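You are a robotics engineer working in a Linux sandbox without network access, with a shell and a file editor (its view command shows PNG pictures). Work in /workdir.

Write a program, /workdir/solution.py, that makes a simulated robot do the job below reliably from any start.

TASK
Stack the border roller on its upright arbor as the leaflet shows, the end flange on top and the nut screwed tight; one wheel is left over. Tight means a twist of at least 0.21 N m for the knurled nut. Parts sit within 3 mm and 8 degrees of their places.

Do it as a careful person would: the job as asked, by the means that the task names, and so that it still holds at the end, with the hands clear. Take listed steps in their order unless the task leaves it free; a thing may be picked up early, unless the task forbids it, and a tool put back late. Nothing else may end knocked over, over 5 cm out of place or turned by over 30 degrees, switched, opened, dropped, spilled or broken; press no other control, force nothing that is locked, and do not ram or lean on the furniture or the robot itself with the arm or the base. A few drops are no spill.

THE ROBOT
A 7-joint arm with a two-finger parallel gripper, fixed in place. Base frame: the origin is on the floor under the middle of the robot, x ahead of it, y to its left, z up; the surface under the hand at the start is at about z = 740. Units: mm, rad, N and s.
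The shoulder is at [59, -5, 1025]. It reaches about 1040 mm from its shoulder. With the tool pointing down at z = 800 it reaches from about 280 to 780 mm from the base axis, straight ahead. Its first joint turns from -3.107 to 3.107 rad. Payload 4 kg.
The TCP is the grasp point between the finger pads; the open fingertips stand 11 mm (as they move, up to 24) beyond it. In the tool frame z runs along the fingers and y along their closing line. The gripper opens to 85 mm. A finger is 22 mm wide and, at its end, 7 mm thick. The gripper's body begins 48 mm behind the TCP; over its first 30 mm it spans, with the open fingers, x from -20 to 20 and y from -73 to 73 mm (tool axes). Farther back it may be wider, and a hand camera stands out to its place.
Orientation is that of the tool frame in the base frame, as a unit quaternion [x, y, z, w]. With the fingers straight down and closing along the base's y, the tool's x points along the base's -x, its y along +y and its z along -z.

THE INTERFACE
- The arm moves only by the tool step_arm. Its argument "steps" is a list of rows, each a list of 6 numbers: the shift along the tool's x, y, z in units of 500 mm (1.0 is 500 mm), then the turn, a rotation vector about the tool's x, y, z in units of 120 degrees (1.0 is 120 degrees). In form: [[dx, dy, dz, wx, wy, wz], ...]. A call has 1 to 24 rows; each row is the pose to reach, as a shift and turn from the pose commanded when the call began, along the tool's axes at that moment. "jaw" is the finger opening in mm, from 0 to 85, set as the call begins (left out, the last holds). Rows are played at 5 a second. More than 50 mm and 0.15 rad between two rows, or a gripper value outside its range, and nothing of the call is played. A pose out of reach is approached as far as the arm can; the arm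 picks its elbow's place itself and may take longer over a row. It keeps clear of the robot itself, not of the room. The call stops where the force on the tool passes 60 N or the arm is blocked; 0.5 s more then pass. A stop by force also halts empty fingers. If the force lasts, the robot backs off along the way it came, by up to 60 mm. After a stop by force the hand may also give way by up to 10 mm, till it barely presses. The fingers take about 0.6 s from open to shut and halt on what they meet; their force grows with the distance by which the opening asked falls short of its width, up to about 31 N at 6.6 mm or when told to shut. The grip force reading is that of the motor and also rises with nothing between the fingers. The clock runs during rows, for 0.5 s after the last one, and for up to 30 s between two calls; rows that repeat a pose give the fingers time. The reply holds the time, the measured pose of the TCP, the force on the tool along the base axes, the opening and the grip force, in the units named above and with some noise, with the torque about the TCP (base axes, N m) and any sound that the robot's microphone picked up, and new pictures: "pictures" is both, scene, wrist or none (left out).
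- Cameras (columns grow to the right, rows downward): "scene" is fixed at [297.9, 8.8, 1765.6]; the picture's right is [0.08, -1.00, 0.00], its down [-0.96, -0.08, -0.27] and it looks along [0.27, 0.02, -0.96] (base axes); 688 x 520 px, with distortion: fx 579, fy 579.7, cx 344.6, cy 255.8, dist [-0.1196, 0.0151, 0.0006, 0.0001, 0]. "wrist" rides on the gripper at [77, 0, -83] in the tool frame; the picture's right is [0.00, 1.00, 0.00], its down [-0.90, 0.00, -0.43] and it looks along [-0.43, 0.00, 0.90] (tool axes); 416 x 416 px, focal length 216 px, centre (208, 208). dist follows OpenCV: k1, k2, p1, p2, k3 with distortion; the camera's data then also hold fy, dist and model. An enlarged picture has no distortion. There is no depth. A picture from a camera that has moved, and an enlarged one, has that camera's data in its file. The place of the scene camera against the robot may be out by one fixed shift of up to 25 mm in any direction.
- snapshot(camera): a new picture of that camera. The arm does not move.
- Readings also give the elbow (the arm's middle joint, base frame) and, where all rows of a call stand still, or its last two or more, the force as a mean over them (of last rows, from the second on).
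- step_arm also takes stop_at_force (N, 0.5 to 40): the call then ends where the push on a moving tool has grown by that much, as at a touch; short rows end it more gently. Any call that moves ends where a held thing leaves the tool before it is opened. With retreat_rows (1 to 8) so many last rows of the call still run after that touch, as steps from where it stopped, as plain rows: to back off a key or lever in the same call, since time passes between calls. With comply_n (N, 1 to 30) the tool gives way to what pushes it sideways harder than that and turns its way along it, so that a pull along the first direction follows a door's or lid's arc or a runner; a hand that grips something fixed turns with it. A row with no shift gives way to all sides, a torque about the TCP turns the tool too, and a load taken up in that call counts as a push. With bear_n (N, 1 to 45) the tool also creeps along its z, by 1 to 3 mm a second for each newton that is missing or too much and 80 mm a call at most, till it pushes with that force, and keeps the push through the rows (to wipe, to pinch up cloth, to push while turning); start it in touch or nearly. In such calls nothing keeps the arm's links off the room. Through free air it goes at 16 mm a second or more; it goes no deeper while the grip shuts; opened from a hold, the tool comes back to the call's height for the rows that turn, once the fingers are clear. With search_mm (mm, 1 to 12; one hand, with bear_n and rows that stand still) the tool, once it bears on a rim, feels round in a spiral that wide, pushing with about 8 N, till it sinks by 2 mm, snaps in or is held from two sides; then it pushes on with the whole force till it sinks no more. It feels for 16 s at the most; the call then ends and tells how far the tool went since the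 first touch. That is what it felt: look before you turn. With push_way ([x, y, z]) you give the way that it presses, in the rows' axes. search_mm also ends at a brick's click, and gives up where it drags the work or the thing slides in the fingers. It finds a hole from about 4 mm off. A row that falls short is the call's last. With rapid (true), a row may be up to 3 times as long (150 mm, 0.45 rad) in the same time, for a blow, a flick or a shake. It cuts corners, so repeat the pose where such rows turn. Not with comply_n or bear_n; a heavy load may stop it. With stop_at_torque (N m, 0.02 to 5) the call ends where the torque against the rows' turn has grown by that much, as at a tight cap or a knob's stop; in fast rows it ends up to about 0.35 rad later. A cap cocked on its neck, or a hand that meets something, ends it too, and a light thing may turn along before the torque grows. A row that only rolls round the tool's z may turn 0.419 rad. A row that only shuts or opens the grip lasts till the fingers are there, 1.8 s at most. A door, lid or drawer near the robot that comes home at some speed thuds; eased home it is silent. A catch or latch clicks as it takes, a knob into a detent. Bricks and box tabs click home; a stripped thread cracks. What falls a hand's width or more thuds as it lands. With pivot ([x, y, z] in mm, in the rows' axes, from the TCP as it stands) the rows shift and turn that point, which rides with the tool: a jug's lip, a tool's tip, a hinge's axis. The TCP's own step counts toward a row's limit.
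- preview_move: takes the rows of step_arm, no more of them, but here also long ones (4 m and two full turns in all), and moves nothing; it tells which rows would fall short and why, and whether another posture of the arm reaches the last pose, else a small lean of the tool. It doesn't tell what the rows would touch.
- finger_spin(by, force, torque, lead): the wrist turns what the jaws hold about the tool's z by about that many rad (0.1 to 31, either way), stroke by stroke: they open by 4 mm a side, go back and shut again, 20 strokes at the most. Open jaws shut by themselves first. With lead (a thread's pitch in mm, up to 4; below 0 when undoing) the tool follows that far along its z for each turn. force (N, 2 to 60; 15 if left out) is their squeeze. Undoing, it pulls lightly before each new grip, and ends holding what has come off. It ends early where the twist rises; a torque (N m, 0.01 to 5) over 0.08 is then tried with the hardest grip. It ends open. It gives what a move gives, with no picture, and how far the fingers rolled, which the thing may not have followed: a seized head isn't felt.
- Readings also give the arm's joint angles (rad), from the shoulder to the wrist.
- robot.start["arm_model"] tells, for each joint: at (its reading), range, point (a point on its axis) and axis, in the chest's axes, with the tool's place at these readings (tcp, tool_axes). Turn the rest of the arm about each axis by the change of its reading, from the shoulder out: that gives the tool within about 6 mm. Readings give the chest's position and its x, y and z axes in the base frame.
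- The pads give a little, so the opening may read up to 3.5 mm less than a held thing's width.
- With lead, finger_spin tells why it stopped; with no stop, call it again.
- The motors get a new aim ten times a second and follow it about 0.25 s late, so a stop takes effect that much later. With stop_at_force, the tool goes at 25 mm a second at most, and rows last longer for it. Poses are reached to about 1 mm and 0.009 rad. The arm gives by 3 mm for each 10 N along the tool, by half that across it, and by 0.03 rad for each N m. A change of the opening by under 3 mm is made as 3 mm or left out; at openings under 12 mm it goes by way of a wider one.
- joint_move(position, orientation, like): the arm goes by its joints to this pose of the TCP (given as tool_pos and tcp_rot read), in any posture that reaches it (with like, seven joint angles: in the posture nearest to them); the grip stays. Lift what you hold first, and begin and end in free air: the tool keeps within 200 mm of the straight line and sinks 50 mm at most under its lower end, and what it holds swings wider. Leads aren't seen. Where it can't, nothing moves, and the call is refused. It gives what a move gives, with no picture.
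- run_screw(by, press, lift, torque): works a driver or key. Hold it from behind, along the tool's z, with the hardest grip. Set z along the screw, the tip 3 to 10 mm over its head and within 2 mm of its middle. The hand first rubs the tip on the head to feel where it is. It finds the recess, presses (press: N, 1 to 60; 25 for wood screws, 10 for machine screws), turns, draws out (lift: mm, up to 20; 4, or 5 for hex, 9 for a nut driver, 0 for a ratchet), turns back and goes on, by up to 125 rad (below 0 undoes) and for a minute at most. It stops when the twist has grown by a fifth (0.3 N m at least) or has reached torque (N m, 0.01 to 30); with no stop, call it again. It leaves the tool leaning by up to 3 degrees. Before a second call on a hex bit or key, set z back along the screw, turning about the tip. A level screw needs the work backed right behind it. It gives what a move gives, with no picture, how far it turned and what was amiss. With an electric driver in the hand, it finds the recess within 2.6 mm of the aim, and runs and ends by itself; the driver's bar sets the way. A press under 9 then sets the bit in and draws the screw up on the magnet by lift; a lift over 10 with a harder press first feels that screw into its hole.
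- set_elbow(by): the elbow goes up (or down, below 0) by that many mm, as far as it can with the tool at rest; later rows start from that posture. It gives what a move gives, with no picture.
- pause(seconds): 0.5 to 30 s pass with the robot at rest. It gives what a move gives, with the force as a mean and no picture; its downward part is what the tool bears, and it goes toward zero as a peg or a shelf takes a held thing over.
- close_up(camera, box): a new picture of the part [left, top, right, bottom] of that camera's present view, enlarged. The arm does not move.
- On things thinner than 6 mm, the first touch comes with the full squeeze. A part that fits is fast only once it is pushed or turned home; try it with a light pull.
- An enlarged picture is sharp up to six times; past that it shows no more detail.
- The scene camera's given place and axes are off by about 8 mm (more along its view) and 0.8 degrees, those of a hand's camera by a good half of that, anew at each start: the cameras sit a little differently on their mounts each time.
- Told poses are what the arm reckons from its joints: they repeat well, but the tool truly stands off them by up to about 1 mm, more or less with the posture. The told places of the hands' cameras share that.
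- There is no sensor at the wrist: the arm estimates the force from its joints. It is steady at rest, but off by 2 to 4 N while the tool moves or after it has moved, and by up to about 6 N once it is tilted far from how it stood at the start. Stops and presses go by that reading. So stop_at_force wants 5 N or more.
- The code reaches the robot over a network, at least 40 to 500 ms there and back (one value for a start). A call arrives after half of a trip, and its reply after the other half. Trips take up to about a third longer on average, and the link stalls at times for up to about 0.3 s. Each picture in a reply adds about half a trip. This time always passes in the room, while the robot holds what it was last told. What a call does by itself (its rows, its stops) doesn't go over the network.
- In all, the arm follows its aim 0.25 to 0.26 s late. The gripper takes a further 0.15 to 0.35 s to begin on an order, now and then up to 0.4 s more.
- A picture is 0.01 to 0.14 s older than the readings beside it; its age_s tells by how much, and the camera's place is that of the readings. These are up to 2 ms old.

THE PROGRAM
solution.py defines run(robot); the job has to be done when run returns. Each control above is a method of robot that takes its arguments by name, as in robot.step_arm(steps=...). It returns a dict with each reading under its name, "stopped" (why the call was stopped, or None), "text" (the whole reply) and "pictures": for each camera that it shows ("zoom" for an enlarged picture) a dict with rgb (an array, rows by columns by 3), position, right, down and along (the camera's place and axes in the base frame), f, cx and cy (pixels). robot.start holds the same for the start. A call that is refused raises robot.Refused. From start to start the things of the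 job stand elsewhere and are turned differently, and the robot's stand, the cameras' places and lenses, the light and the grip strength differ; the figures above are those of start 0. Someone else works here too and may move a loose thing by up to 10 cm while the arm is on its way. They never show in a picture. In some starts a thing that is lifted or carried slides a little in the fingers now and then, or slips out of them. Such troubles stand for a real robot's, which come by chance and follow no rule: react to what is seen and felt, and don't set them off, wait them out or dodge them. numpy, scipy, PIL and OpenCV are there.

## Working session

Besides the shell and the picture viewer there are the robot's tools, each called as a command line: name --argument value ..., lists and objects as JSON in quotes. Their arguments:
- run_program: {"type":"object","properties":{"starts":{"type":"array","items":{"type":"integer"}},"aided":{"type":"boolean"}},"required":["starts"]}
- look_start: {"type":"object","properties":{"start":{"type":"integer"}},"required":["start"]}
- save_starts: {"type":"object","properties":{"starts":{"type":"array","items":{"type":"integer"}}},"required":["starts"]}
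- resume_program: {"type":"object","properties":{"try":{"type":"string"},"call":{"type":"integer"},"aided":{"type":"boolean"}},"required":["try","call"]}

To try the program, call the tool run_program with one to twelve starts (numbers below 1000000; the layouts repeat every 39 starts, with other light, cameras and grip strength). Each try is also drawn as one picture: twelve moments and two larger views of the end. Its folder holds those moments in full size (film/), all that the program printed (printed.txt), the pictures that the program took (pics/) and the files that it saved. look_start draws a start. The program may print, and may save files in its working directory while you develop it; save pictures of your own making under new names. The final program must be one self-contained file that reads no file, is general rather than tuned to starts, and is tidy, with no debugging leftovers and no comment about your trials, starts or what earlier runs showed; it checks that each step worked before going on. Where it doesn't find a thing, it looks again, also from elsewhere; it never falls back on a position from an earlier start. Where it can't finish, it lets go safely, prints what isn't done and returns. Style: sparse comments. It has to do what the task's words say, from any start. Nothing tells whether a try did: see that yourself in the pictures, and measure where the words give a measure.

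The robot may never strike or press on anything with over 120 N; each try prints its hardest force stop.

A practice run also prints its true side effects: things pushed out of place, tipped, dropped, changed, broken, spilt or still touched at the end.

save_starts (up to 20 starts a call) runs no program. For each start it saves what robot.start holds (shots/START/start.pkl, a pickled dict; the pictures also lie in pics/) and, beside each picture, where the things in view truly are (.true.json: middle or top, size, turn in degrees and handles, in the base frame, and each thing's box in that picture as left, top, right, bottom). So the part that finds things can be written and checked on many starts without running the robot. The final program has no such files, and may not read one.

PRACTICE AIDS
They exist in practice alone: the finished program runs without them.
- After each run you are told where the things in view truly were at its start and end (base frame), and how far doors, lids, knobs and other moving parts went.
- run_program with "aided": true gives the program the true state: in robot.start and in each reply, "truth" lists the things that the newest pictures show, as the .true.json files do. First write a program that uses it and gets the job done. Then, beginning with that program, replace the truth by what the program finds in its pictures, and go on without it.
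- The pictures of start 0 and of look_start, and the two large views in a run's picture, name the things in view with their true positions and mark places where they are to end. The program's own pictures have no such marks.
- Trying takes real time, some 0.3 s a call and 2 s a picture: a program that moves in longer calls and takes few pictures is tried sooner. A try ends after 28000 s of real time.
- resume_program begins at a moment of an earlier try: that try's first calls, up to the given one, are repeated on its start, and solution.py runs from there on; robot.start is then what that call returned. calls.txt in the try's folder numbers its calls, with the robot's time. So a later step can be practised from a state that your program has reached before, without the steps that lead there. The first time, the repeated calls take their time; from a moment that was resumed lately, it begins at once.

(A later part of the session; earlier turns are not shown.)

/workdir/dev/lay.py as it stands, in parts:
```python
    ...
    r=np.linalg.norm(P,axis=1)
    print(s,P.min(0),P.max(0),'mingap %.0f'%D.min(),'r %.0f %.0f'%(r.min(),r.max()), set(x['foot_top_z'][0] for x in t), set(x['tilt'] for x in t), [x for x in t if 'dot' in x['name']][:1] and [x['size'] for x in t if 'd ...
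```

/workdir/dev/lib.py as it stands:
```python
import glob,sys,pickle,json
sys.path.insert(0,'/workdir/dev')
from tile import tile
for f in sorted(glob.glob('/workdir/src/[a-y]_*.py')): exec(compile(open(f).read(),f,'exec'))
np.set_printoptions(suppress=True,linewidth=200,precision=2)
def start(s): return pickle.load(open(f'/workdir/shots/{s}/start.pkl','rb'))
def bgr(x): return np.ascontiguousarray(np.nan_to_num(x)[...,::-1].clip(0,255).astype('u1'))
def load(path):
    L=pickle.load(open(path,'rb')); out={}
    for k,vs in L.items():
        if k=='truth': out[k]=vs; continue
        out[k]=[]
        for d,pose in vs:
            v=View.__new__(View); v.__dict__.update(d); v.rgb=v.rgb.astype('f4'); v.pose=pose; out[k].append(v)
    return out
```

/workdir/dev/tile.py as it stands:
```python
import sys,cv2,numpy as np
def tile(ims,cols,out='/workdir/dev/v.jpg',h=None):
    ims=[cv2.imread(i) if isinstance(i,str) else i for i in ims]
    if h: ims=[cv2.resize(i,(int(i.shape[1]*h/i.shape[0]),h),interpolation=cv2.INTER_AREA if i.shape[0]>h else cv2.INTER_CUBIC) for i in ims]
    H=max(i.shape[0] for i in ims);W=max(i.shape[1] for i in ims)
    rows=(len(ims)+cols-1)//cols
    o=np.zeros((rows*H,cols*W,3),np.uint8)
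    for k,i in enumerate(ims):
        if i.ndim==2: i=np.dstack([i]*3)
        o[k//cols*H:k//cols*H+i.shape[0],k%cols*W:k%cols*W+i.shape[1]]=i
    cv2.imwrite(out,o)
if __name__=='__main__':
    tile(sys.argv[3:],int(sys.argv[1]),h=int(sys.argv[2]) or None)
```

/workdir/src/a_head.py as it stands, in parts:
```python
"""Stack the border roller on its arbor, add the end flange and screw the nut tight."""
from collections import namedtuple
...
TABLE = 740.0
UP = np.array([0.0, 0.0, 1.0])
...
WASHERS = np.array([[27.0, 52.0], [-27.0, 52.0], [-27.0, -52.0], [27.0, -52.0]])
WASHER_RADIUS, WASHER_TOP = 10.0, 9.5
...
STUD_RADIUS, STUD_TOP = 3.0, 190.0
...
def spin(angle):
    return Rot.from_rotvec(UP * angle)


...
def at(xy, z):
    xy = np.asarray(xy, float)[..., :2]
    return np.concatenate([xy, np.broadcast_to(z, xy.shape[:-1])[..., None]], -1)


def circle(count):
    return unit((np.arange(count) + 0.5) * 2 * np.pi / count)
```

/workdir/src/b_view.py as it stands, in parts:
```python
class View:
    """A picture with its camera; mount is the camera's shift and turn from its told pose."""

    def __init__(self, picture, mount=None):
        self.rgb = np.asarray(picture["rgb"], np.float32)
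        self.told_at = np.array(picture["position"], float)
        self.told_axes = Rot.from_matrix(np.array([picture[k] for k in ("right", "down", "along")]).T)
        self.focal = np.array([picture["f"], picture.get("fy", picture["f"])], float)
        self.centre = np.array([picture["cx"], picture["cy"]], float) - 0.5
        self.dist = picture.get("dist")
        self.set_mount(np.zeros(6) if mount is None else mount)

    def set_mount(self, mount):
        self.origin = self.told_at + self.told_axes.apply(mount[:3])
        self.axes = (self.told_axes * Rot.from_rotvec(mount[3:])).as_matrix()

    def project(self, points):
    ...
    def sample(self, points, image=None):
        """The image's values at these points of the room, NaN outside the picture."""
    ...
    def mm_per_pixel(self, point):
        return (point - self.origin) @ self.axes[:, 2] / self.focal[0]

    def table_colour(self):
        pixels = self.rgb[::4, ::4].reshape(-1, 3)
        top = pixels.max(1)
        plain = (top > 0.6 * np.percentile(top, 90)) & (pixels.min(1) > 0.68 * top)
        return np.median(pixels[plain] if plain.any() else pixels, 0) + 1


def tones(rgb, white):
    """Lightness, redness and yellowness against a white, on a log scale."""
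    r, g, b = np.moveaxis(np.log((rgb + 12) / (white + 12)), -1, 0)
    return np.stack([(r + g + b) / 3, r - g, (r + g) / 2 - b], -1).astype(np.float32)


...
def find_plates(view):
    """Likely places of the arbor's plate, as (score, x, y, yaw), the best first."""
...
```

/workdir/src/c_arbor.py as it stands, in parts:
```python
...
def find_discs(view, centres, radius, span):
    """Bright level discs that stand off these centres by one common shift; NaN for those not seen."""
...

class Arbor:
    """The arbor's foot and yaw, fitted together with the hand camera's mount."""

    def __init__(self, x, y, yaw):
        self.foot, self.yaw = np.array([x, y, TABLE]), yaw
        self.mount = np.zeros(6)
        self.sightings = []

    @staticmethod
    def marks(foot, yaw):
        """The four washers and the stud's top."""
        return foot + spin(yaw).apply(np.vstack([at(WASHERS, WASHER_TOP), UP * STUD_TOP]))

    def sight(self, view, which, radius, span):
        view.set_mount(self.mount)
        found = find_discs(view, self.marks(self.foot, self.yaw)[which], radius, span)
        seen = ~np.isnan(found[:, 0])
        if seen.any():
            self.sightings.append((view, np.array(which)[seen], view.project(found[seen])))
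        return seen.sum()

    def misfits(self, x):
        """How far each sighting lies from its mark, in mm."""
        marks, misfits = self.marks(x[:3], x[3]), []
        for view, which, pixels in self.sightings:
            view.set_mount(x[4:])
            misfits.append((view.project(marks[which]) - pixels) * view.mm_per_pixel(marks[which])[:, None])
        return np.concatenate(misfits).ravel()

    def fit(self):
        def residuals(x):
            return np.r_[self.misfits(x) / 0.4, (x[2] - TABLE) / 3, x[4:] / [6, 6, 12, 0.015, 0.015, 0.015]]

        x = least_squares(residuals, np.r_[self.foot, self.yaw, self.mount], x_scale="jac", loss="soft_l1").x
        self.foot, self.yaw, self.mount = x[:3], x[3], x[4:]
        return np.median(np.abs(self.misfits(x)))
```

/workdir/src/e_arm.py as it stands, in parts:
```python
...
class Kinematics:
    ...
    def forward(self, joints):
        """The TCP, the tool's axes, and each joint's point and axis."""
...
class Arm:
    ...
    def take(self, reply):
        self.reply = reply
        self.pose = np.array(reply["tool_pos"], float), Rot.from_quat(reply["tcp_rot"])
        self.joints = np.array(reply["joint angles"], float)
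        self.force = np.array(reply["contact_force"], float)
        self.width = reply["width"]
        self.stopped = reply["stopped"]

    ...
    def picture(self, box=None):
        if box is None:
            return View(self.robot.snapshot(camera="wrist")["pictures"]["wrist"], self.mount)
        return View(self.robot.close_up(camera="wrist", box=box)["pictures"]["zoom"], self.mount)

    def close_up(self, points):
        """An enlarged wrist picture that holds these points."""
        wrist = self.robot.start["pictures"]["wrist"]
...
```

```bash
cd /workdir; cat > dev/cal3.py <<'E'
exec(open('/workdir/dev/lib.py').read())
import re
STUD_TOP=189.3
for s,foot in ((28,(600,-50)),(0,(600,0)),(5,(600,-50)),(11,(650,-50)),(18,(600,0)),(24,(700,50)),(25,(600,50))):
    L=load(f'/workdir/runs/009_start{s}/log.pkl'); K=Kinematics(start(s))
    Q=[np.array(re.findall(r'\[([^\]]*)\]',l)[1].split(),float) for l in open(f'/workdir/runs/009_start{s}/printed.txt') if '[' in l][2:]
    _,x,y,yaw=find_plates(L['plate'][0])[0]
    a=Arbor(x,y,yaw)
    for v in L['plate']: a.sight(v,[0,1,2,3],WASHER_RADIUS,16); a.fit()
    for v in L['stud']: a.sight(v,[4],STUD_RADIUS,5)
    obs=[]
    for v,w,px in a.sightings:
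        k=np.argmin([np.linalg.norm(u.told_at-v.told_at) for u in L['plate']])
        _,_,P,Ax=K.forward(Q[k]); obs.append((v,w,px,v.told_at.copy(),v.told_axes,P,Ax))
    def res(x,sig):
        marks=a.marks(x[:3],x[3]); out=[]
        for v,w,px,p,R,P,Ax in obs:
            d=x[10:]; v.told_at=p+d@np.cross(Ax,p-P); v.told_axes=Rot.from_rotvec(d@Ax)*R; v.set_mount(x[4:10])
            out.append(((v.project(marks[w])-px)*v.mm_per_pixel(marks[w])[:,None]).ravel())
        return np.r_[np.concatenate(out),x[10:]/sig*.05,(x[2]-740)*.05]
    for sig in (1e-6,.002):
        r=least_squares(res,np.r_[a.foot,a.yaw,a.mount,np.zeros(7)],x_scale='jac',args=(sig,))
        print(s,'%.3f'%r.fun[:-8].std(),r.x[:3]-[*foot,740],'%.2f'%np.degrees(r.x[3]),r.x[4:7],np.degrees(r.x[7:10]),np.degrees(r.x[10:]))
E
python3 dev/cal3.py
```

```text
28 1.110 [ 1.21 -0.32 -0.64] -0.61 [ 2.98  2.5  -9.31] [-0.38 -0.56  0.16] [-0. -0. -0. -0.  0.  0.  0.]
28 0.043 [ 0.66 -0.28 -0.13] -0.06 [  2.95   3.17 -10.93] [-0.25 -0.48 -0.3 ] [-0.04  0.09 -0.07 -0.17  0.09  0.3   0.01]
0 0.188 [-0.02 -1.16  0.28] -0.06 [-1.94  3.63 -0.76] [-0.07 -0.04 -0.16] [0. 0. 0. 0. 0. 0. 0.]
0 0.100 [-0.6  -2.01 -0.12] -0.02 [-1.74  3.98 -1.12] [-0.02 -0.05 -0.27] [-0.03  0.07  0.05 -0.01  0.02  0.04 -0.01]
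5 0.092 [-0.95 -0.85 -0.11] -0.10 [-0.24  1.16 -7.29] [-0.07 -0.02 -0.07] [ 0. -0.  0. -0.  0. -0.  0.]
5 0.070 [-0.74 -1.78 -0.07] -0.13 [-0.04  1.   -7.15] [-0.09 -0.06 -0.05] [ 0.    0.    0.08 -0.02  0.01 -0.01  0.06]
11 0.195 [ 0.14  0.59 -0.8 ] -0.01 [-1.48  0.64 -1.66] [ 0.11 -0.08  0.3 ] [-0.  0.  0.  0.  0.  0. -0.]
11 0.089 [-0.95 -0.61 -0.53] 0.01 [-1.02  1.09 -2.42] [ 0.15 -0.15  0.25] [0.01 0.01 0.09 0.03 0.04 0.06 0.03]
18 0.121 [-0.42 -1.85  0.28] 0.11 [ 4.55 -1.3   7.83] [-0.21 -0.21  0.32] [ 0. -0. -0. -0. -0.  0. -0.]
18 0.081 [-0.16 -1.52  0.48] -0.10 [ 4.15 -1.42  7.94] [-0.22 -0.15  0.41] [-0.02 -0.03  0.01 -0.   -0.07 -0.01 -0.07]
24 0.113 [ 0.01 -0.63 -0.2 ] -0.10 [ 0.56 -1.47  8.95] [ 0.14 -0.11  0.28] [ 0. -0.  0. -0.  0. -0.  0.]
24 0.074 [ 0.28 -1.19 -0.39] -0.02 [ 0.86 -1.7   9.36] [ 0.12 -0.16  0.29] [ 0.   -0.02  0.01  0.03  0.05 -0.05  0.1 ]
25 0.113 [ 0.06 -0.87 -0.05] 0.13 [5.08 0.15 4.01] [-0.44  0.    0.08] [-0. -0. -0. -0.  0. -0.  0.]
25 0.086 [ 0.35 -0.03 -0.03] 0.21 [4.98 0.01 4.23] [-0.46  0.01  0.09] [ 0.   -0.01 -0.07 -0.02  0.   -0.02  0.02]
```

```bash
cd /workdir; python3 - <<'E'
import re
p='src/c_arbor.py'; s=open(p).read()
s=s[:s.index('class Arbor')]+'''class Arbor:
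    """The arbor's foot and yaw, fitted together with the hand camera's mount and the joints' offsets."""

    def __init__(self, x, y, yaw):
        self.foot, self.yaw = np.array([x, y, TABLE]), yaw
        self.mount, self.offsets = np.zeros(6), np.zeros(7)
        self.sightings = []

    def as_told(self, points, chain):
        """Where the arm, with its joints' points and axes in chain, reckons these true points to be."""
        joints, axes = chain
        return points - self.offsets @ np.cross(axes, points[..., None, :] - joints)

    def marks(self, chain):
        """The four washers and the stud's top."""
        marks = np.vstack([at(WASHERS, WASHER_TOP), UP * STUD_TOP])
        return self.as_told(self.foot + spin(self.yaw).apply(marks), chain)

    def sight(self, view, which, radius, span):
        view.set_mount(self.mount)
        found = find_discs(view, self.marks(view.chain)[which], radius, span)
        seen = ~np.isnan(found[:, 0])
        if seen.any():
            self.sightings.append((view, np.array(which)[seen], view.project(found[seen])))
        return seen.sum()

    def misfits(self):
        """How far each sighting lies from its mark, in mm."""
        misfits = []
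        for view, which, pixels in self.sightings:
            view.set_mount(self.mount)
            marks = self.marks(view.chain)[which]
            misfits.append((view.project(marks) - pixels) * view.mm_per_pixel(marks)[:, None])
        return np.concatenate(misfits).ravel()

    def fit(self):
        spread = np.r_[5, 5, 10, [0.01] * 3, [0.002] * 7]

        def residuals(x):
            self.foot, self.yaw, self.mount, self.offsets = x[:3], x[3], x[4:10], x[10:]
            return np.r_[self.misfits() / 0.3, (x[2] - TABLE) / 2, x[4:] / spread]

        start = np.r_[self.foot, self.yaw, self.mount, self.offsets]
        residuals(least_squares(residuals, start, x_scale="jac", loss="soft_l1", f_scale=2).x)

'''
open(p,'w').write(s)
p='src/b_view.py'; s=open(p).read()
s=s.replace('def __init__(self, picture, mount=None):','def __init__(self, picture, mount=None, chain=None):').replace('''        self.dist = picture.get("dist")
''','''        self.dist = picture.get("dist")
        self.chain = chain
''')
open(p,'w').write(s)
p='src/e_arm.py'; s=open(p).read()
s=s.replace('''        if box is None:
            return View(self.robot.snapshot(camera="wrist")["pictures"]["wrist"], self.mount)
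        return View(self.robot.close_up(camera="wrist", box=box)["pictures"]["zoom"], self.mount)
''','''        if box is None:
            picture = self.robot.snapshot(camera="wrist")["pictures"]["wrist"]
        else:
            picture = self.robot.close_up(camera="wrist", box=box)["pictures"]["zoom"]
        return View(picture, self.mount, self.chain)
''').replace('''        self.force = np''','''        self.chain = self.kinematics.forward(self.joints)[2:]
        self.force = np''')
open(p,'w').write(s)
E
sed -i 's/^STUD_RADIUS, STUD_TOP = .*/STUD_RADIUS, STUD_TOP = 3.0, 189.3/' src/a_head.py
cat >> dev/lib.py <<'E'
import re
def session(s):
    "calibrated views of the collecting run"
    L=load(f'/workdir/runs/009_start{s}/log.pkl'); K=Kinematics(start(s))
    Q=[np.array(re.findall(r'\[([^\]]*)\]',l)[1].split(),float) for l in open(f'/workdir/runs/009_start{s}/printed.txt') if '[' in l][2:]
    for v,q in zip(L['plate'],Q): v.chain=K.forward(q)[2:]
    for v,q in zip(L['stud'],Q[1:]): v.chain=K.forward(q)[2:]
    a=Arbor(*find_plates(L['plate'][0])[0][1:])
    for v in L['plate']: a.sight(v,[0,1,2,3],WASHER_RADIUS,16); a.fit()
    for v in L['stud']: a.sight(v,[4],STUD_RADIUS,3)
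    a.fit()
    for k in ('survey','full','leaflet'):
        for v in L[k]: v.set_mount(a.mount)
    T=json.load(open(f'/workdir/shots/{s}/pics/000_scene.true.json'))['things']
    T+=[t for t in L['truth'] if not any(t['centre']==u['centre'] for u in T)]
    L['truth']=T
    return L,a
E
python3 - <<'E'
exec(open('/workdir/dev/lib.py').read())
import matplotlib; matplotlib.use('Agg'); import matplotlib.pyplot as plt
SS={}
fig,ax=plt.subplots(3,7,figsize=(21,9)); names=['stripe wheel','zigzag wheel','diamond wheel','dot wheel','spacer wheel','end flange','knurled nut']
for s in (0,5,9,11,18,24,25,28):
    L,a=session(s); SS[s]=(L,a.__dict__)
    print(s,a.foot,a.mount[:3],np.degrees(a.mount[3:]),np.degrees(a.offsets),'%.2f'%a.misfits().std(),[t for t in L['truth'] if t['name']=='leaflet'] if s==0 else '')
    for t in L['truth']:
        if t['name'] not in names: continue
        c=at(t['centre'],t['foot_top_z'][1]); r=np.arange(0,42,.5)
        for v in L['survey']:
            p=tones(v.sample(c+r[:,None,None]*circle(48)),v.table_colour())
            if np.isnan(p).any(): continue
            m=np.median(p,1)
            for k in range(3): ax[k,names.index(t['name'])].plot(r,m[:,k],lw=.5); ax[k,names.index(t['name'])].grid(True); ax[0,names.index(t['name'])].set_title(t['name'])
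plt.tight_layout(); plt.savefig('/workdir/dev/v.jpg',dpi=80)
for L,a in SS.values():
    for k in L:
        if k!='truth': L[k]=[dict(v.__dict__,rgb=v.rgb.astype('u1')) for v in L[k]]
    a.pop('sightings')
pickle.dump(SS,open('/workdir/dev/ss.pkl','wb'))
E
```

```text
Traceback (most recent call last):
  File "<stdin>", line 2, in <module>
ModuleNotFoundError: No module named 'matplotlib'
```

```bash
cd /workdir && ls -la . src dev runs | head -100 && cat src/a_head.py src/b_view.py
```

```text
.:
total 48
drwxr-xr-x  8 agent agent  4096 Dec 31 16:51 .
drwxr-xr-x 22 root  root   4096 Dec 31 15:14 ..
drwxr-xr-x  2 agent agent  4096 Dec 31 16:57 dev
drwxr-xr-x  2 agent agent  4096 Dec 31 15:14 pics
drwxr-xr-x 16 agent agent  4096 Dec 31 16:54 runs
drwxr-xr-x 42 agent agent  4096 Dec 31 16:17 shots
-rw-r--r--  1 agent agent 13268 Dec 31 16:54 solution.py
drwxr-xr-x  2 agent agent  4096 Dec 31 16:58 src
drwxr-xr-x  3 agent agent  4096 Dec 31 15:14 start0

dev:
total 4660
drwxr-xr-x 2 agent agent   4096 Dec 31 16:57 .
drwxr-xr-x 8 agent agent   4096 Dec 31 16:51 ..
-rw-r--r-- 1 agent agent   4392 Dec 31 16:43 base.py
-rw-r--r-- 1 agent agent   1125 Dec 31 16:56 cal.py
-rw-r--r-- 1 agent agent    672 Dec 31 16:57 cal2.py
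-rw-r--r-- 1 agent agent   1428 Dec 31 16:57 cal3.py
-rw-r--r-- 1 agent agent   1135 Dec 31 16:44 grid.py
-rw-r--r-- 1 agent agent    577 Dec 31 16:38 lay.py
-rw-r--r-- 1 agent agent   1575 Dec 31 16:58 lib.py
-rw-r--r-- 1 agent agent 669231 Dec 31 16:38 m0.jpg
-rw-r--r-- 1 agent agent 633386 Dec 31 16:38 m12.jpg
-rw-r--r-- 1 agent agent 585476 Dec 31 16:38 m18.jpg
-rw-r--r-- 1 agent agent 596704 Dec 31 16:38 m24.jpg
-rw-r--r-- 1 agent agent 605823 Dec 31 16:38 m30.jpg
-rw-r--r-- 1 agent agent 435547 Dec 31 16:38 m36.jpg
-rw-r--r-- 1 agent agent 593760 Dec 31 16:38 m6.jpg
-rw-r--r-- 1 agent agent   2203 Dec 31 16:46 meas.py
-rw-r--r-- 1 agent agent    834 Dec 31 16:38 mont.py
-rw-r--r-- 1 agent agent    688 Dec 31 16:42 tile.py
-rw-r--r-- 1 agent agent 262437 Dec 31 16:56 v.jpg
-rw-r--r-- 1 agent agent 318721 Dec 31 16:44 v2.jpg
-rw-r--r-- 1 agent agent   1667 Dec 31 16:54 z_collect.py

runs:
total 64
drwxr-xr-x 16 agent agent 4096 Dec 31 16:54 .
drwxr-xr-x  8 agent agent 4096 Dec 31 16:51 ..
drwxr-xr-x  3 agent agent 4096 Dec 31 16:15 002_start1
drwxr-xr-x  4 agent agent 4096 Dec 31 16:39 004_start24
drwxr-xr-x  4 agent agent 4096 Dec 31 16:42 005_start28
drwxr-xr-x  4 agent agent 4096 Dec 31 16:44 006_start28
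drwxr-xr-x  4 agent agent 4096 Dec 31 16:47 007_start28
drwxr-xr-x  4 agent agent 4096 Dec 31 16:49 008_start28
drwxr-xr-x  4 agent agent 4096 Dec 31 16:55 009_start0
drwxr-xr-x  4 agent agent 4096 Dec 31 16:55 009_start11
drwxr-xr-x  4 agent agent 4096 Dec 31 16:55 009_start18
drwxr-xr-x  4 agent agent 4096 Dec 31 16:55 009_start24
drwxr-xr-x  4 agent agent 4096 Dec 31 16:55 009_start25
drwxr-xr-x  4 agent agent 4096 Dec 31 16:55 009_start28
drwxr-xr-x  4 agent agent 4096 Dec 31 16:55 009_start5
drwxr-xr-x  4 agent agent 4096 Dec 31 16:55 009_start9

src:
total 32
drwxr-xr-x 2 agent agent 4096 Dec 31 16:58 .
drwxr-xr-x 8 agent agent 4096 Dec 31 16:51 ..
-rw-r--r-- 1 agent agent 1255 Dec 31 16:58 a_head.py
-rw-r--r-- 1 agent agent 4384 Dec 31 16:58 b_view.py
-rw-r--r-- 1 agent agent 3910 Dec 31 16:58 c_arbor.py
-rw-r--r-- 1 agent agent 6105 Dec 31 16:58 e_arm.py
"""Stack the border roller on its arbor, add the end flange and screw the nut tight."""
from collections import namedtuple

import cv2
import numpy as np
from scipy import ndimage
from scipy.optimize import least_squares
from scipy.spatial.transform import Rotation as Rot

TABLE = 740.0
UP = np.array([0.0, 0.0, 1.0])

# The arbor; heights are above the table.
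PLATE_HALF = np.array([39.0, 64.0])
PLATE_TOP = 8.0
WASHERS = np.array([[27.0, 52.0], [-27.0, 52.0], [-27.0, -52.0], [27.0, -52.0]])
WASHER_RADIUS, WASHER_TOP = 10.0, 9.5
COLLAR_RADIUS, COLLAR_TOP = 23.0, 40.0
STUD_RADIUS, STUD_TOP = 3.0, 189.3

CAMERA_AT = np.array([77.0, 0.0, -83.0])
CAMERA_AXES = Rot.from_matrix(np.array([[0, 1, 0], [-0.9021, 0, -0.4315], [-0.4315, 0, 0.9021]]).T)


def unit(angle):
    angle = np.asarray(angle, float)
    return np.stack([np.cos(angle), np.sin(angle), np.zeros_like(angle)], -1)


def spin(angle):
    return Rot.from_rotvec(UP * angle)


def wrap(angle, period=2 * np.pi):
    return (angle + period / 2) % period - period / 2


def at(xy, z):
    xy = np.asarray(xy, float)[..., :2]
    return np.concatenate([xy, np.broadcast_to(z, xy.shape[:-1])[..., None]], -1)


def circle(count):
    return unit((np.arange(count) + 0.5) * 2 * np.pi / count)


class View:
    """A picture with its camera; mount is the camera's shift and turn from its told pose."""

    def __init__(self, picture, mount=None, chain=None):
        self.rgb = np.asarray(picture["rgb"], np.float32)
        self.told_at = np.array(picture["position"], float)
        self.told_axes = Rot.from_matrix(np.array([picture[k] for k in ("right", "down", "along")]).T)
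        self.focal = np.array([picture["f"], picture.get("fy", picture["f"])], float)
        self.centre = np.array([picture["cx"], picture["cy"]], float) - 0.5
        self.dist = picture.get("dist")
        self.chain = chain
        self.set_mount(np.zeros(6) if mount is None else mount)

    def set_mount(self, mount):
        self.origin = self.told_at + self.told_axes.apply(mount[:3])
        self.axes = (self.told_axes * Rot.from_rotvec(mount[3:])).as_matrix()

    def project(self, points):
        local = (points - self.origin) @ self.axes
        xy = local[..., :2] / np.maximum(local[..., 2:], 1e-3)
        if self.dist is not None:
            k1, k2, p1, p2, k3 = self.dist
            x, y = xy[..., 0], xy[..., 1]
            r2 = x * x + y * y
            gain = np.where(r2 < 2, 1 + k1 * r2 + k2 * r2 ** 2 + k3 * r2 ** 3, 1)
            xy = np.stack([x * gain + 2 * p1 * x * y + p2 * (r2 + 2 * x * x),
                           y * gain + p1 * (r2 + 2 * y * y) + 2 * p2 * x * y], -1)
        return xy * self.focal + self.centre

    def sample(self, points, image=None):
        """The image's values at these points of the room, NaN outside the picture."""
        image = self.rgb if image is None else image
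        pixels = np.clip(self.project(points), -1e4, 1e4).astype(np.float32)
        flat = pixels.reshape(-1, 2)
        grid = np.resize(flat, (len(flat) // 1024 + 1, 1024, 2))
        values = cv2.remap(image, grid, None, cv2.INTER_LINEAR, borderValue=(np.nan,) * 4)
        return values.reshape(-1, *image.shape[2:])[:len(flat)].reshape(pixels.shape[:-1] + image.shape[2:])

    def mm_per_pixel(self, point):
        return (point - self.origin) @ self.axes[:, 2] / self.focal[0]

    def table_colour(self):
        pixels = self.rgb[::4, ::4].reshape(-1, 3)
        top = pixels.max(1)
        plain = (top > 0.6 * np.percentile(top, 90)) & (pixels.min(1) > 0.68 * top)
        return np.median(pixels[plain] if plain.any() else pixels, 0) + 1


def tones(rgb, white):
    """Lightness, redness and yellowness against a white, on a log scale."""
    r, g, b = np.moveaxis(np.log((rgb + 12) / (white + 12)), -1, 0)
    return np.stack([(r + g + b) / 3, r - g, (r + g) / 2 - b], -1).astype(np.float32)


def ground(low, high, step, z):
    x, y = np.meshgrid(np.arange(low[0], high[0], step), np.arange(low[1], high[1], step), indexing="ij")
    return at(np.stack([x, y], -1), z)


def peaks(score, size, floor):
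    best = (score == ndimage.maximum_filter(score, size)) & (score > floor)
    return sorted(zip(*np.nonzero(best)), key=lambda ij: -score[ij])


def plate_paint(tone):
    dark = np.clip((-tone[..., 0] - 0.3) / 0.3, 0, 1)
    green = np.clip((-tone[..., 1] - 0.04) / 0.1, 0, 1)
    return np.nan_to_num(dark * green)


def find_plates(view):
    """Likely places of the arbor's plate, as (score, x, y, yaw), the best first."""
    step = 2.5
    points = ground((0, -900), (1050, 900), step, TABLE + PLATE_TOP)
    paint = plate_paint(tones(view.sample(points), view.table_colour()))
    patch = ground((-90, -90), (91, 91), step, 0).reshape(-1, 3)
    yaws = np.radians(np.arange(0, 180, 5))
    scores = []
    for yaw in yaws:
        local = np.abs(spin(-yaw).apply(patch)[:, :2])
        outside = (local - PLATE_HALF).max(1)
        washer = np.linalg.norm(local - WASHERS[0], axis=1)
        green = (outside < -1) & (washer > WASHER_RADIUS + 1) & (np.linalg.norm(local, axis=1) > 30)
        rim = (outside > 3) & (outside < 14)
        bright = washer < WASHER_RADIUS - 2
        kernel = green / green.sum() - rim / rim.sum() - 0.5 * bright / bright.sum()
        scores.append(cv2.filter2D(paint, -1, kernel.reshape(73, 73).astype(np.float32)))
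    best, which = np.max(scores, 0), np.argmax(scores, 0)
    found = []
    for ij in peaks(best, 31, 0.25)[:3]:
        x, y = points[ij][:2]
        ahead = np.arctan2(y, x)
        found.append((best[ij], x, y, ahead + wrap(yaws[which[ij]] - ahead, np.pi)))
    return found
```

```bash
cd /workdir && cat src/c_arbor.py src/e_arm.py dev/lib.py dev/tile.py dev/z_collect.py
```

```text
def edge_offsets(view, points, normals, reach, image):
    """Along each normal: where the image falls most steeply, and how steeply."""
    step = view.mm_per_pixel(points.mean(0)) / 2
    along = np.arange(-np.ceil(reach / step) - 2, np.ceil(reach / step) + 3) * step
    values = view.sample(points[:, None] + along[:, None] * normals[:, None], image)
    fall = np.nan_to_num(values[:, :-4] - values[:, 4:])
    best = fall.argmax(1)
    strength = fall.max(1)
    near = np.abs(np.arange(fall.shape[1]) - best[:, None]) <= 4
    weight = np.clip(fall - 0.6 * strength[:, None], 0, None) * near + 1e-9
    return weight @ along[2:-2] / weight.sum(1), strength


def find_discs(view, centres, radius, span):
    """Bright level discs that stand off these centres by one common shift; NaN for those not seen."""
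    grey = cv2.GaussianBlur(np.log(view.rgb.mean(2) + 30), (0, 0), 1.0)
    ring, step = circle(32), radius / 12
    shifts = ground((-span, -span), (span, span), step, 0).reshape(-1, 1, 1, 3)
    inner, outer = (view.sample(shifts + centres[:, None] + ring * (radius + d), grey) for d in (-step, step))
    score = np.tanh(np.nan_to_num(inner - outer) / 0.15).mean((1, 2))
    found = centres + shifts[score.argmax()].ravel()
    ring = circle(64)
    design = np.c_[ring[:, :2], np.ones(len(ring))]
    for centre in found:
        for reach in (radius / 5, radius / 8):
            offset, strength = edge_offsets(view, centre + ring * radius, ring, reach, grey)
            weight = np.clip(strength / max(np.percentile(strength, 70), 0.04), 0, 1)
            fit = least_squares(lambda x: weight * (design @ x - offset), np.zeros(3),
                                loss="cauchy", f_scale=radius / 60)
            centre[:2] += fit.x[:2]
        agree = (np.abs(design @ fit.x - offset) < radius / 30) & (weight > 0.25)
        if agree.mean() < 0.65 or abs(fit.x[2]) > radius / 8:
            centre[:] = np.nan
    return found


class Arbor:
    """The arbor's foot and yaw, fitted together with the hand camera's mount and the joints' offsets."""

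    def __init__(self, x, y, yaw):
        self.foot, self.yaw = np.array([x, y, TABLE]), yaw
        self.mount, self.offsets = np.zeros(6), np.zeros(7)
        self.sightings = []

    def as_told(self, points, chain):
        """Where the arm, with its joints' points and axes in chain, reckons these true points to be."""
        joints, axes = chain
        return points - self.offsets @ np.cross(axes, points[..., None, :] - joints)

    def marks(self, chain):
        """The four washers and the stud's top."""
        marks = np.vstack([at(WASHERS, WASHER_TOP), UP * STUD_TOP])
        return self.as_told(self.foot + spin(self.yaw).apply(marks), chain)

    def sight(self, view, which, radius, span):
        view.set_mount(self.mount)
        found = find_discs(view, self.marks(view.chain)[which], radius, span)
        seen = ~np.isnan(found[:, 0])
        if seen.any():
            self.sightings.append((view, np.array(which)[seen], view.project(found[seen])))
        return seen.sum()

    def misfits(self):
        """How far each sighting lies from its mark, in mm."""
        misfits = []
        for view, which, pixels in self.sightings:
            view.set_mount(self.mount)
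            marks = self.marks(view.chain)[which]
            misfits.append((view.project(marks) - pixels) * view.mm_per_pixel(marks)[:, None])
        return np.concatenate(misfits).ravel()

    def fit(self):
        spread = np.r_[5, 5, 10, [0.01] * 3, [0.002] * 7]

        def residuals(x):
            self.foot, self.yaw, self.mount, self.offsets = x[:3], x[3], x[4:10], x[10:]
            return np.r_[self.misfits() / 0.3, (x[2] - TABLE) / 2, x[4:] / spread]

        start = np.r_[self.foot, self.yaw, self.mount, self.offsets]
        residuals(least_squares(residuals, start, x_scale="jac", loss="soft_l1", f_scale=2).x)


def lean(azimuth, tilt):
    """The tool with its camera towards azimuth and its fingers leaning that way by tilt."""
    return spin(azimuth) * Rot.from_euler("y", -tilt) * Rot.from_euler("x", np.pi)


def finger_tip(opening):
    """How far the fingertips stand beyond the TCP."""
    return np.sqrt(57.15 ** 2 - (opening / 2 - 6) ** 2) - 33


class Kinematics:
    UNEASE = np.array([0, 0, 1, 0, 0.15, 0, 0.1])

    def __init__(self, start):
        model = start["arm_model"]
        chest, origin = np.array(start["chest axes"]).T, np.array(start["chest position"])
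        self.rest = np.array(model["at"])
        self.low, self.high = (np.array(model["range"]) + [0.08, -0.08]).T
        self.points = np.array(model["point"]) @ chest.T + origin
        self.axes = np.array(model["axis"]) @ chest.T
        self.axes /= np.linalg.norm(self.axes, axis=1, keepdims=True)
        self.tcp = chest @ model["tcp"] + origin
        self.tool = Rot.from_matrix(chest @ np.array(model["tool_axes"]).T).as_matrix()

    def forward(self, joints):
        """The TCP, the tool's axes, and each joint's point and axis."""
        turns = Rot.from_rotvec(self.axes * (joints - self.rest)[:, None]).as_matrix()
        rot, shift, points, axes = np.eye(3), np.zeros(3), [], []
        for point, axis, turn in zip(self.points, self.axes, turns):
            points.append(rot @ point + shift)
            axes.append(rot @ axis)
            shift = shift + rot @ (point - turn @ point)
            rot = rot @ turn
        return rot @ self.tcp + shift, rot @ self.tool, np.array(points), np.array(axes)

    def solve(self, position, rot, joints):
        goal = rot.as_matrix()
        for step in range(70):
            tcp, tool, points, axes = self.forward(joints)
            error = np.r_[(position - tcp) / 300, Rot.from_matrix(goal @ tool.T).as_rotvec()]
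            if step > 35 and np.abs(error).max() < 1e-3:
                return joints
            jac = np.vstack([np.cross(axes, tcp - points).T / 300, axes.T])
            inverse = jac.T @ np.linalg.inv(jac @ jac.T + 1e-3 * np.eye(6))
            ease = -0.6 * self.UNEASE * joints * (step < 35)
            change = inverse @ (error - jac @ ease) + ease
            joints = np.clip(joints + change / max(1, np.abs(change).max() / 0.4), self.low, self.high)
        return None

    def posture(self, position, rot):
        """The easiest elbow-up posture for this pose, or None."""
        wrist = position - rot.apply([0, 0, 309]) - self.points[1]
        if not 265 < np.linalg.norm(wrist) < 724:
            return None
        heading = np.arctan2(wrist[1], wrist[0])
        seeds = ([0, 1, 0], [0, -1, 0], [1.5, 1, -1.5], [-1.5, 1, 1.5])
        found = [self.solve(position, rot, np.array([heading, 0.6, 0, 1.5, *seed])) for seed in seeds]
        found = [q for q in found if q is not None and abs(q[2]) < 1]
        return min(found, key=lambda q: self.UNEASE @ q ** 2, default=None)


class Arm:
    """The robot's controls, with poses in the base frame."""

    def __init__(self, robot):
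        self.robot = robot
        self.kinematics = Kinematics(robot.start)
        self.mount = np.zeros(6)
        self.take(robot.start)
        self.aim = self.pose

    def take(self, reply):
        self.reply = reply
        self.pose = np.array(reply["tool_pos"], float), Rot.from_quat(reply["tcp_rot"])
        self.joints = np.array(reply["joint angles"], float)
        self.chain = self.kinematics.forward(self.joints)[2:]
        self.force = np.array(reply["contact_force"], float)
        self.width = reply["width"]
        self.stopped = reply["stopped"]

    def move(self, position, rot=None, stride=40.0, **options):
        """Go straight there; False if something stopped the arm."""
        rot = self.aim[1] if rot is None else rot
        while True:
            here, axes = self.aim
            shift, turn = axes.inv().apply(position - here), (axes.inv() * rot).as_rotvec()
            count = int(np.ceil(max(np.linalg.norm(shift) / stride, np.linalg.norm(turn) / 0.12, 1)))
            parts = np.arange(1, min(count, 24) + 1) / count
            rows = np.outer(parts, np.r_[shift / 500, turn / np.radians(120)])
            self.take(self.robot.step_arm(steps=rows.tolist(), **options))
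            self.aim = here + axes.apply(shift * parts[-1]), axes * Rot.from_rotvec(turn * parts[-1])
            astray = np.linalg.norm(self.aim[0] - self.pose[0]) > 10
            if self.stopped or astray or (self.aim[1].inv() * self.pose[1]).magnitude() > 0.08:
                self.aim = self.pose
                return False
            if count <= 24:
                return True

    def grip(self, opening):
        self.take(self.robot.step_arm(steps=[[0.0] * 6], jaw=float(opening)))

    def swing(self, position, rot, joints):
        self.take(self.robot.joint_move(position=list(map(float, position)),
                                        orientation=rot.as_quat().tolist(), like=joints.tolist()))
        self.aim = self.pose if self.stopped else (position, rot)

    def picture(self, box=None):
        if box is None:
            picture = self.robot.snapshot(camera="wrist")["pictures"]["wrist"]
        else:
            picture = self.robot.close_up(camera="wrist", box=box)["pictures"]["zoom"]
        return View(picture, self.mount, self.chain)

    def close_up(self, points):
        """An enlarged wrist picture that holds these points."""
        wrist = self.robot.start["pictures"]["wrist"]
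        position, rot = self.pose
        axes = (rot * CAMERA_AXES).as_matrix()
        told = dict(wrist, position=position + rot.apply(CAMERA_AT), **dict(zip(("right", "down", "along"), axes.T)))
        pixels = View(told, self.mount).project(np.reshape(points, (-1, 3)))
        size = np.array(wrist["rgb"].shape[1::-1])
        half = np.clip(np.ptp(pixels, axis=0).max() / 2, size.min() / 12, size.min() / 2)
        middle = np.clip((pixels.min(0) + pixels.max(0)) / 2, half, size - half)
        return self.picture([int(round(v)) for v in np.r_[middle - half, middle + half]])

import glob,sys,pickle,json
sys.path.insert(0,'/workdir/dev')
from tile import tile
for f in sorted(glob.glob('/workdir/src/[a-y]_*.py')): exec(compile(open(f).read(),f,'exec'))
np.set_printoptions(suppress=True,linewidth=200,precision=2)
def start(s): return pickle.load(open(f'/workdir/shots/{s}/start.pkl','rb'))
def bgr(x): return np.ascontiguousarray(np.nan_to_num(x)[...,::-1].clip(0,255).astype('u1'))
def load(path):
    L=pickle.load(open(path,'rb')); out={}
    for k,vs in L.items():
        if k=='truth': out[k]=vs; continue
        out[k]=[]
        for d,pose in vs:
            v=View.__new__(View); v.__dict__.update(d); v.rgb=v.rgb.astype('f4'); v.pose=pose; out[k].append(v)
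    return out
import re
def session(s):
    "calibrated views of the collecting run"
    L=load(f'/workdir/runs/009_start{s}/log.pkl'); K=Kinematics(start(s))
    Q=[np.array(re.findall(r'\[([^\]]*)\]',l)[1].split(),float) for l in open(f'/workdir/runs/009_start{s}/printed.txt') if '[' in l][2:]
    for v,q in zip(L['plate'],Q): v.chain=K.forward(q)[2:]
    for v,q in zip(L['stud'],Q[1:]): v.chain=K.forward(q)[2:]
    a=Arbor(*find_plates(L['plate'][0])[0][1:])
    for v in L['plate']: a.sight(v,[0,1,2,3],WASHER_RADIUS,16); a.fit()
    for v in L['stud']: a.sight(v,[4],STUD_RADIUS,3)
    a.fit()
    for k in ('survey','full','leaflet'):
        for v in L[k]: v.set_mount(a.mount)
    T=json.load(open(f'/workdir/shots/{s}/pics/000_scene.true.json'))['things']
    T+=[t for t in L['truth'] if not any(t['centre']==u['centre'] for u in T)]
    L['truth']=T
    return L,a
import sys,cv2,numpy as np
def tile(ims,cols,out='/workdir/dev/v.jpg',h=None):
    ims=[cv2.imread(i) if isinstance(i,str) else i for i in ims]
    if h: ims=[cv2.resize(i,(int(i.shape[1]*h/i.shape[0]),h),interpolation=cv2.INTER_AREA if i.shape[0]>h else cv2.INTER_CUBIC) for i in ims]
    H=max(i.shape[0] for i in ims);W=max(i.shape[1] for i in ims)
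    rows=(len(ims)+cols-1)//cols
    o=np.zeros((rows*H,cols*W,3),np.uint8)
    for k,i in enumerate(ims):
        if i.ndim==2: i=np.dstack([i]*3)
        o[k//cols*H:k//cols*H+i.shape[0],k%cols*W:k%cols*W+i.shape[1]]=i
    cv2.imwrite(out,o)
if __name__=='__main__':
    tile(sys.argv[3:],int(sys.argv[1]),h=int(sys.argv[2]) or None)

def run(robot):
    import pickle
    arm = Arm(robot)
    _, x, y, yaw = find_plates(View(robot.start["pictures"]["scene"]))[0]
    c = np.array([x, y, TABLE])
    log = {}
    def goto(p, R):
        q = arm.kinematics.posture(p, R)
        if q is None:
            print('no posture', p); return False
        arm.swing(p, R, q); print(arm.reply['time'], p.round(), arm.joints, arm.stopped); return True
    def keep(name, v):
        log.setdefault(name, []).append((v.__dict__, arm.pose))
    for k, side in enumerate((-260, 260, 0)):
        cam = c + spin(yaw).apply([-70, side, 450])
        R = lean(np.arctan2(cam[1], cam[0]) * 0.5 + yaw * 0.5, np.radians(15))
        if goto(cam - R.apply(CAMERA_AT), R):
            for box in ([0, 0, 240, 240], [176, 0, 416, 240]):
                keep('survey', arm.picture(box))
    v = arm.picture(); keep('full', v)
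    _, x, y, yaw = min(find_plates(v), key=lambda f: np.hypot(f[1] - x, f[2] - y))
    c = np.array([x, y, TABLE])
    box = c + np.r_[circle(12) * 85, circle(4) * 25 + UP * STUD_TOP]
    keep('plate', arm.close_up(box))
    for az, tilt, z in ((-1.57, 0, 240), (1.57, 0, 240), (0, 0, 240), (-.8, .87, 235), (.8, .87, 235), (0, .87, 235)):
        if goto(c + UP * z - unit(yaw + az) * (10 if tilt else -10), lean(yaw + az, tilt)):
            keep('plate', arm.close_up(box))
            keep('stud', arm.close_up(c + circle(4) * 25 + UP * STUD_TOP))
    keep('leaflet', arm.picture([0, 0, 416, 416]))
    log['truth'] = arm.reply.get('truth')
    for k in log:
        if k != 'truth':
            for d, _ in log[k]: d['rgb'] = d['rgb'].astype('u1')
    pickle.dump(log, open('log.pkl', 'wb'))
```

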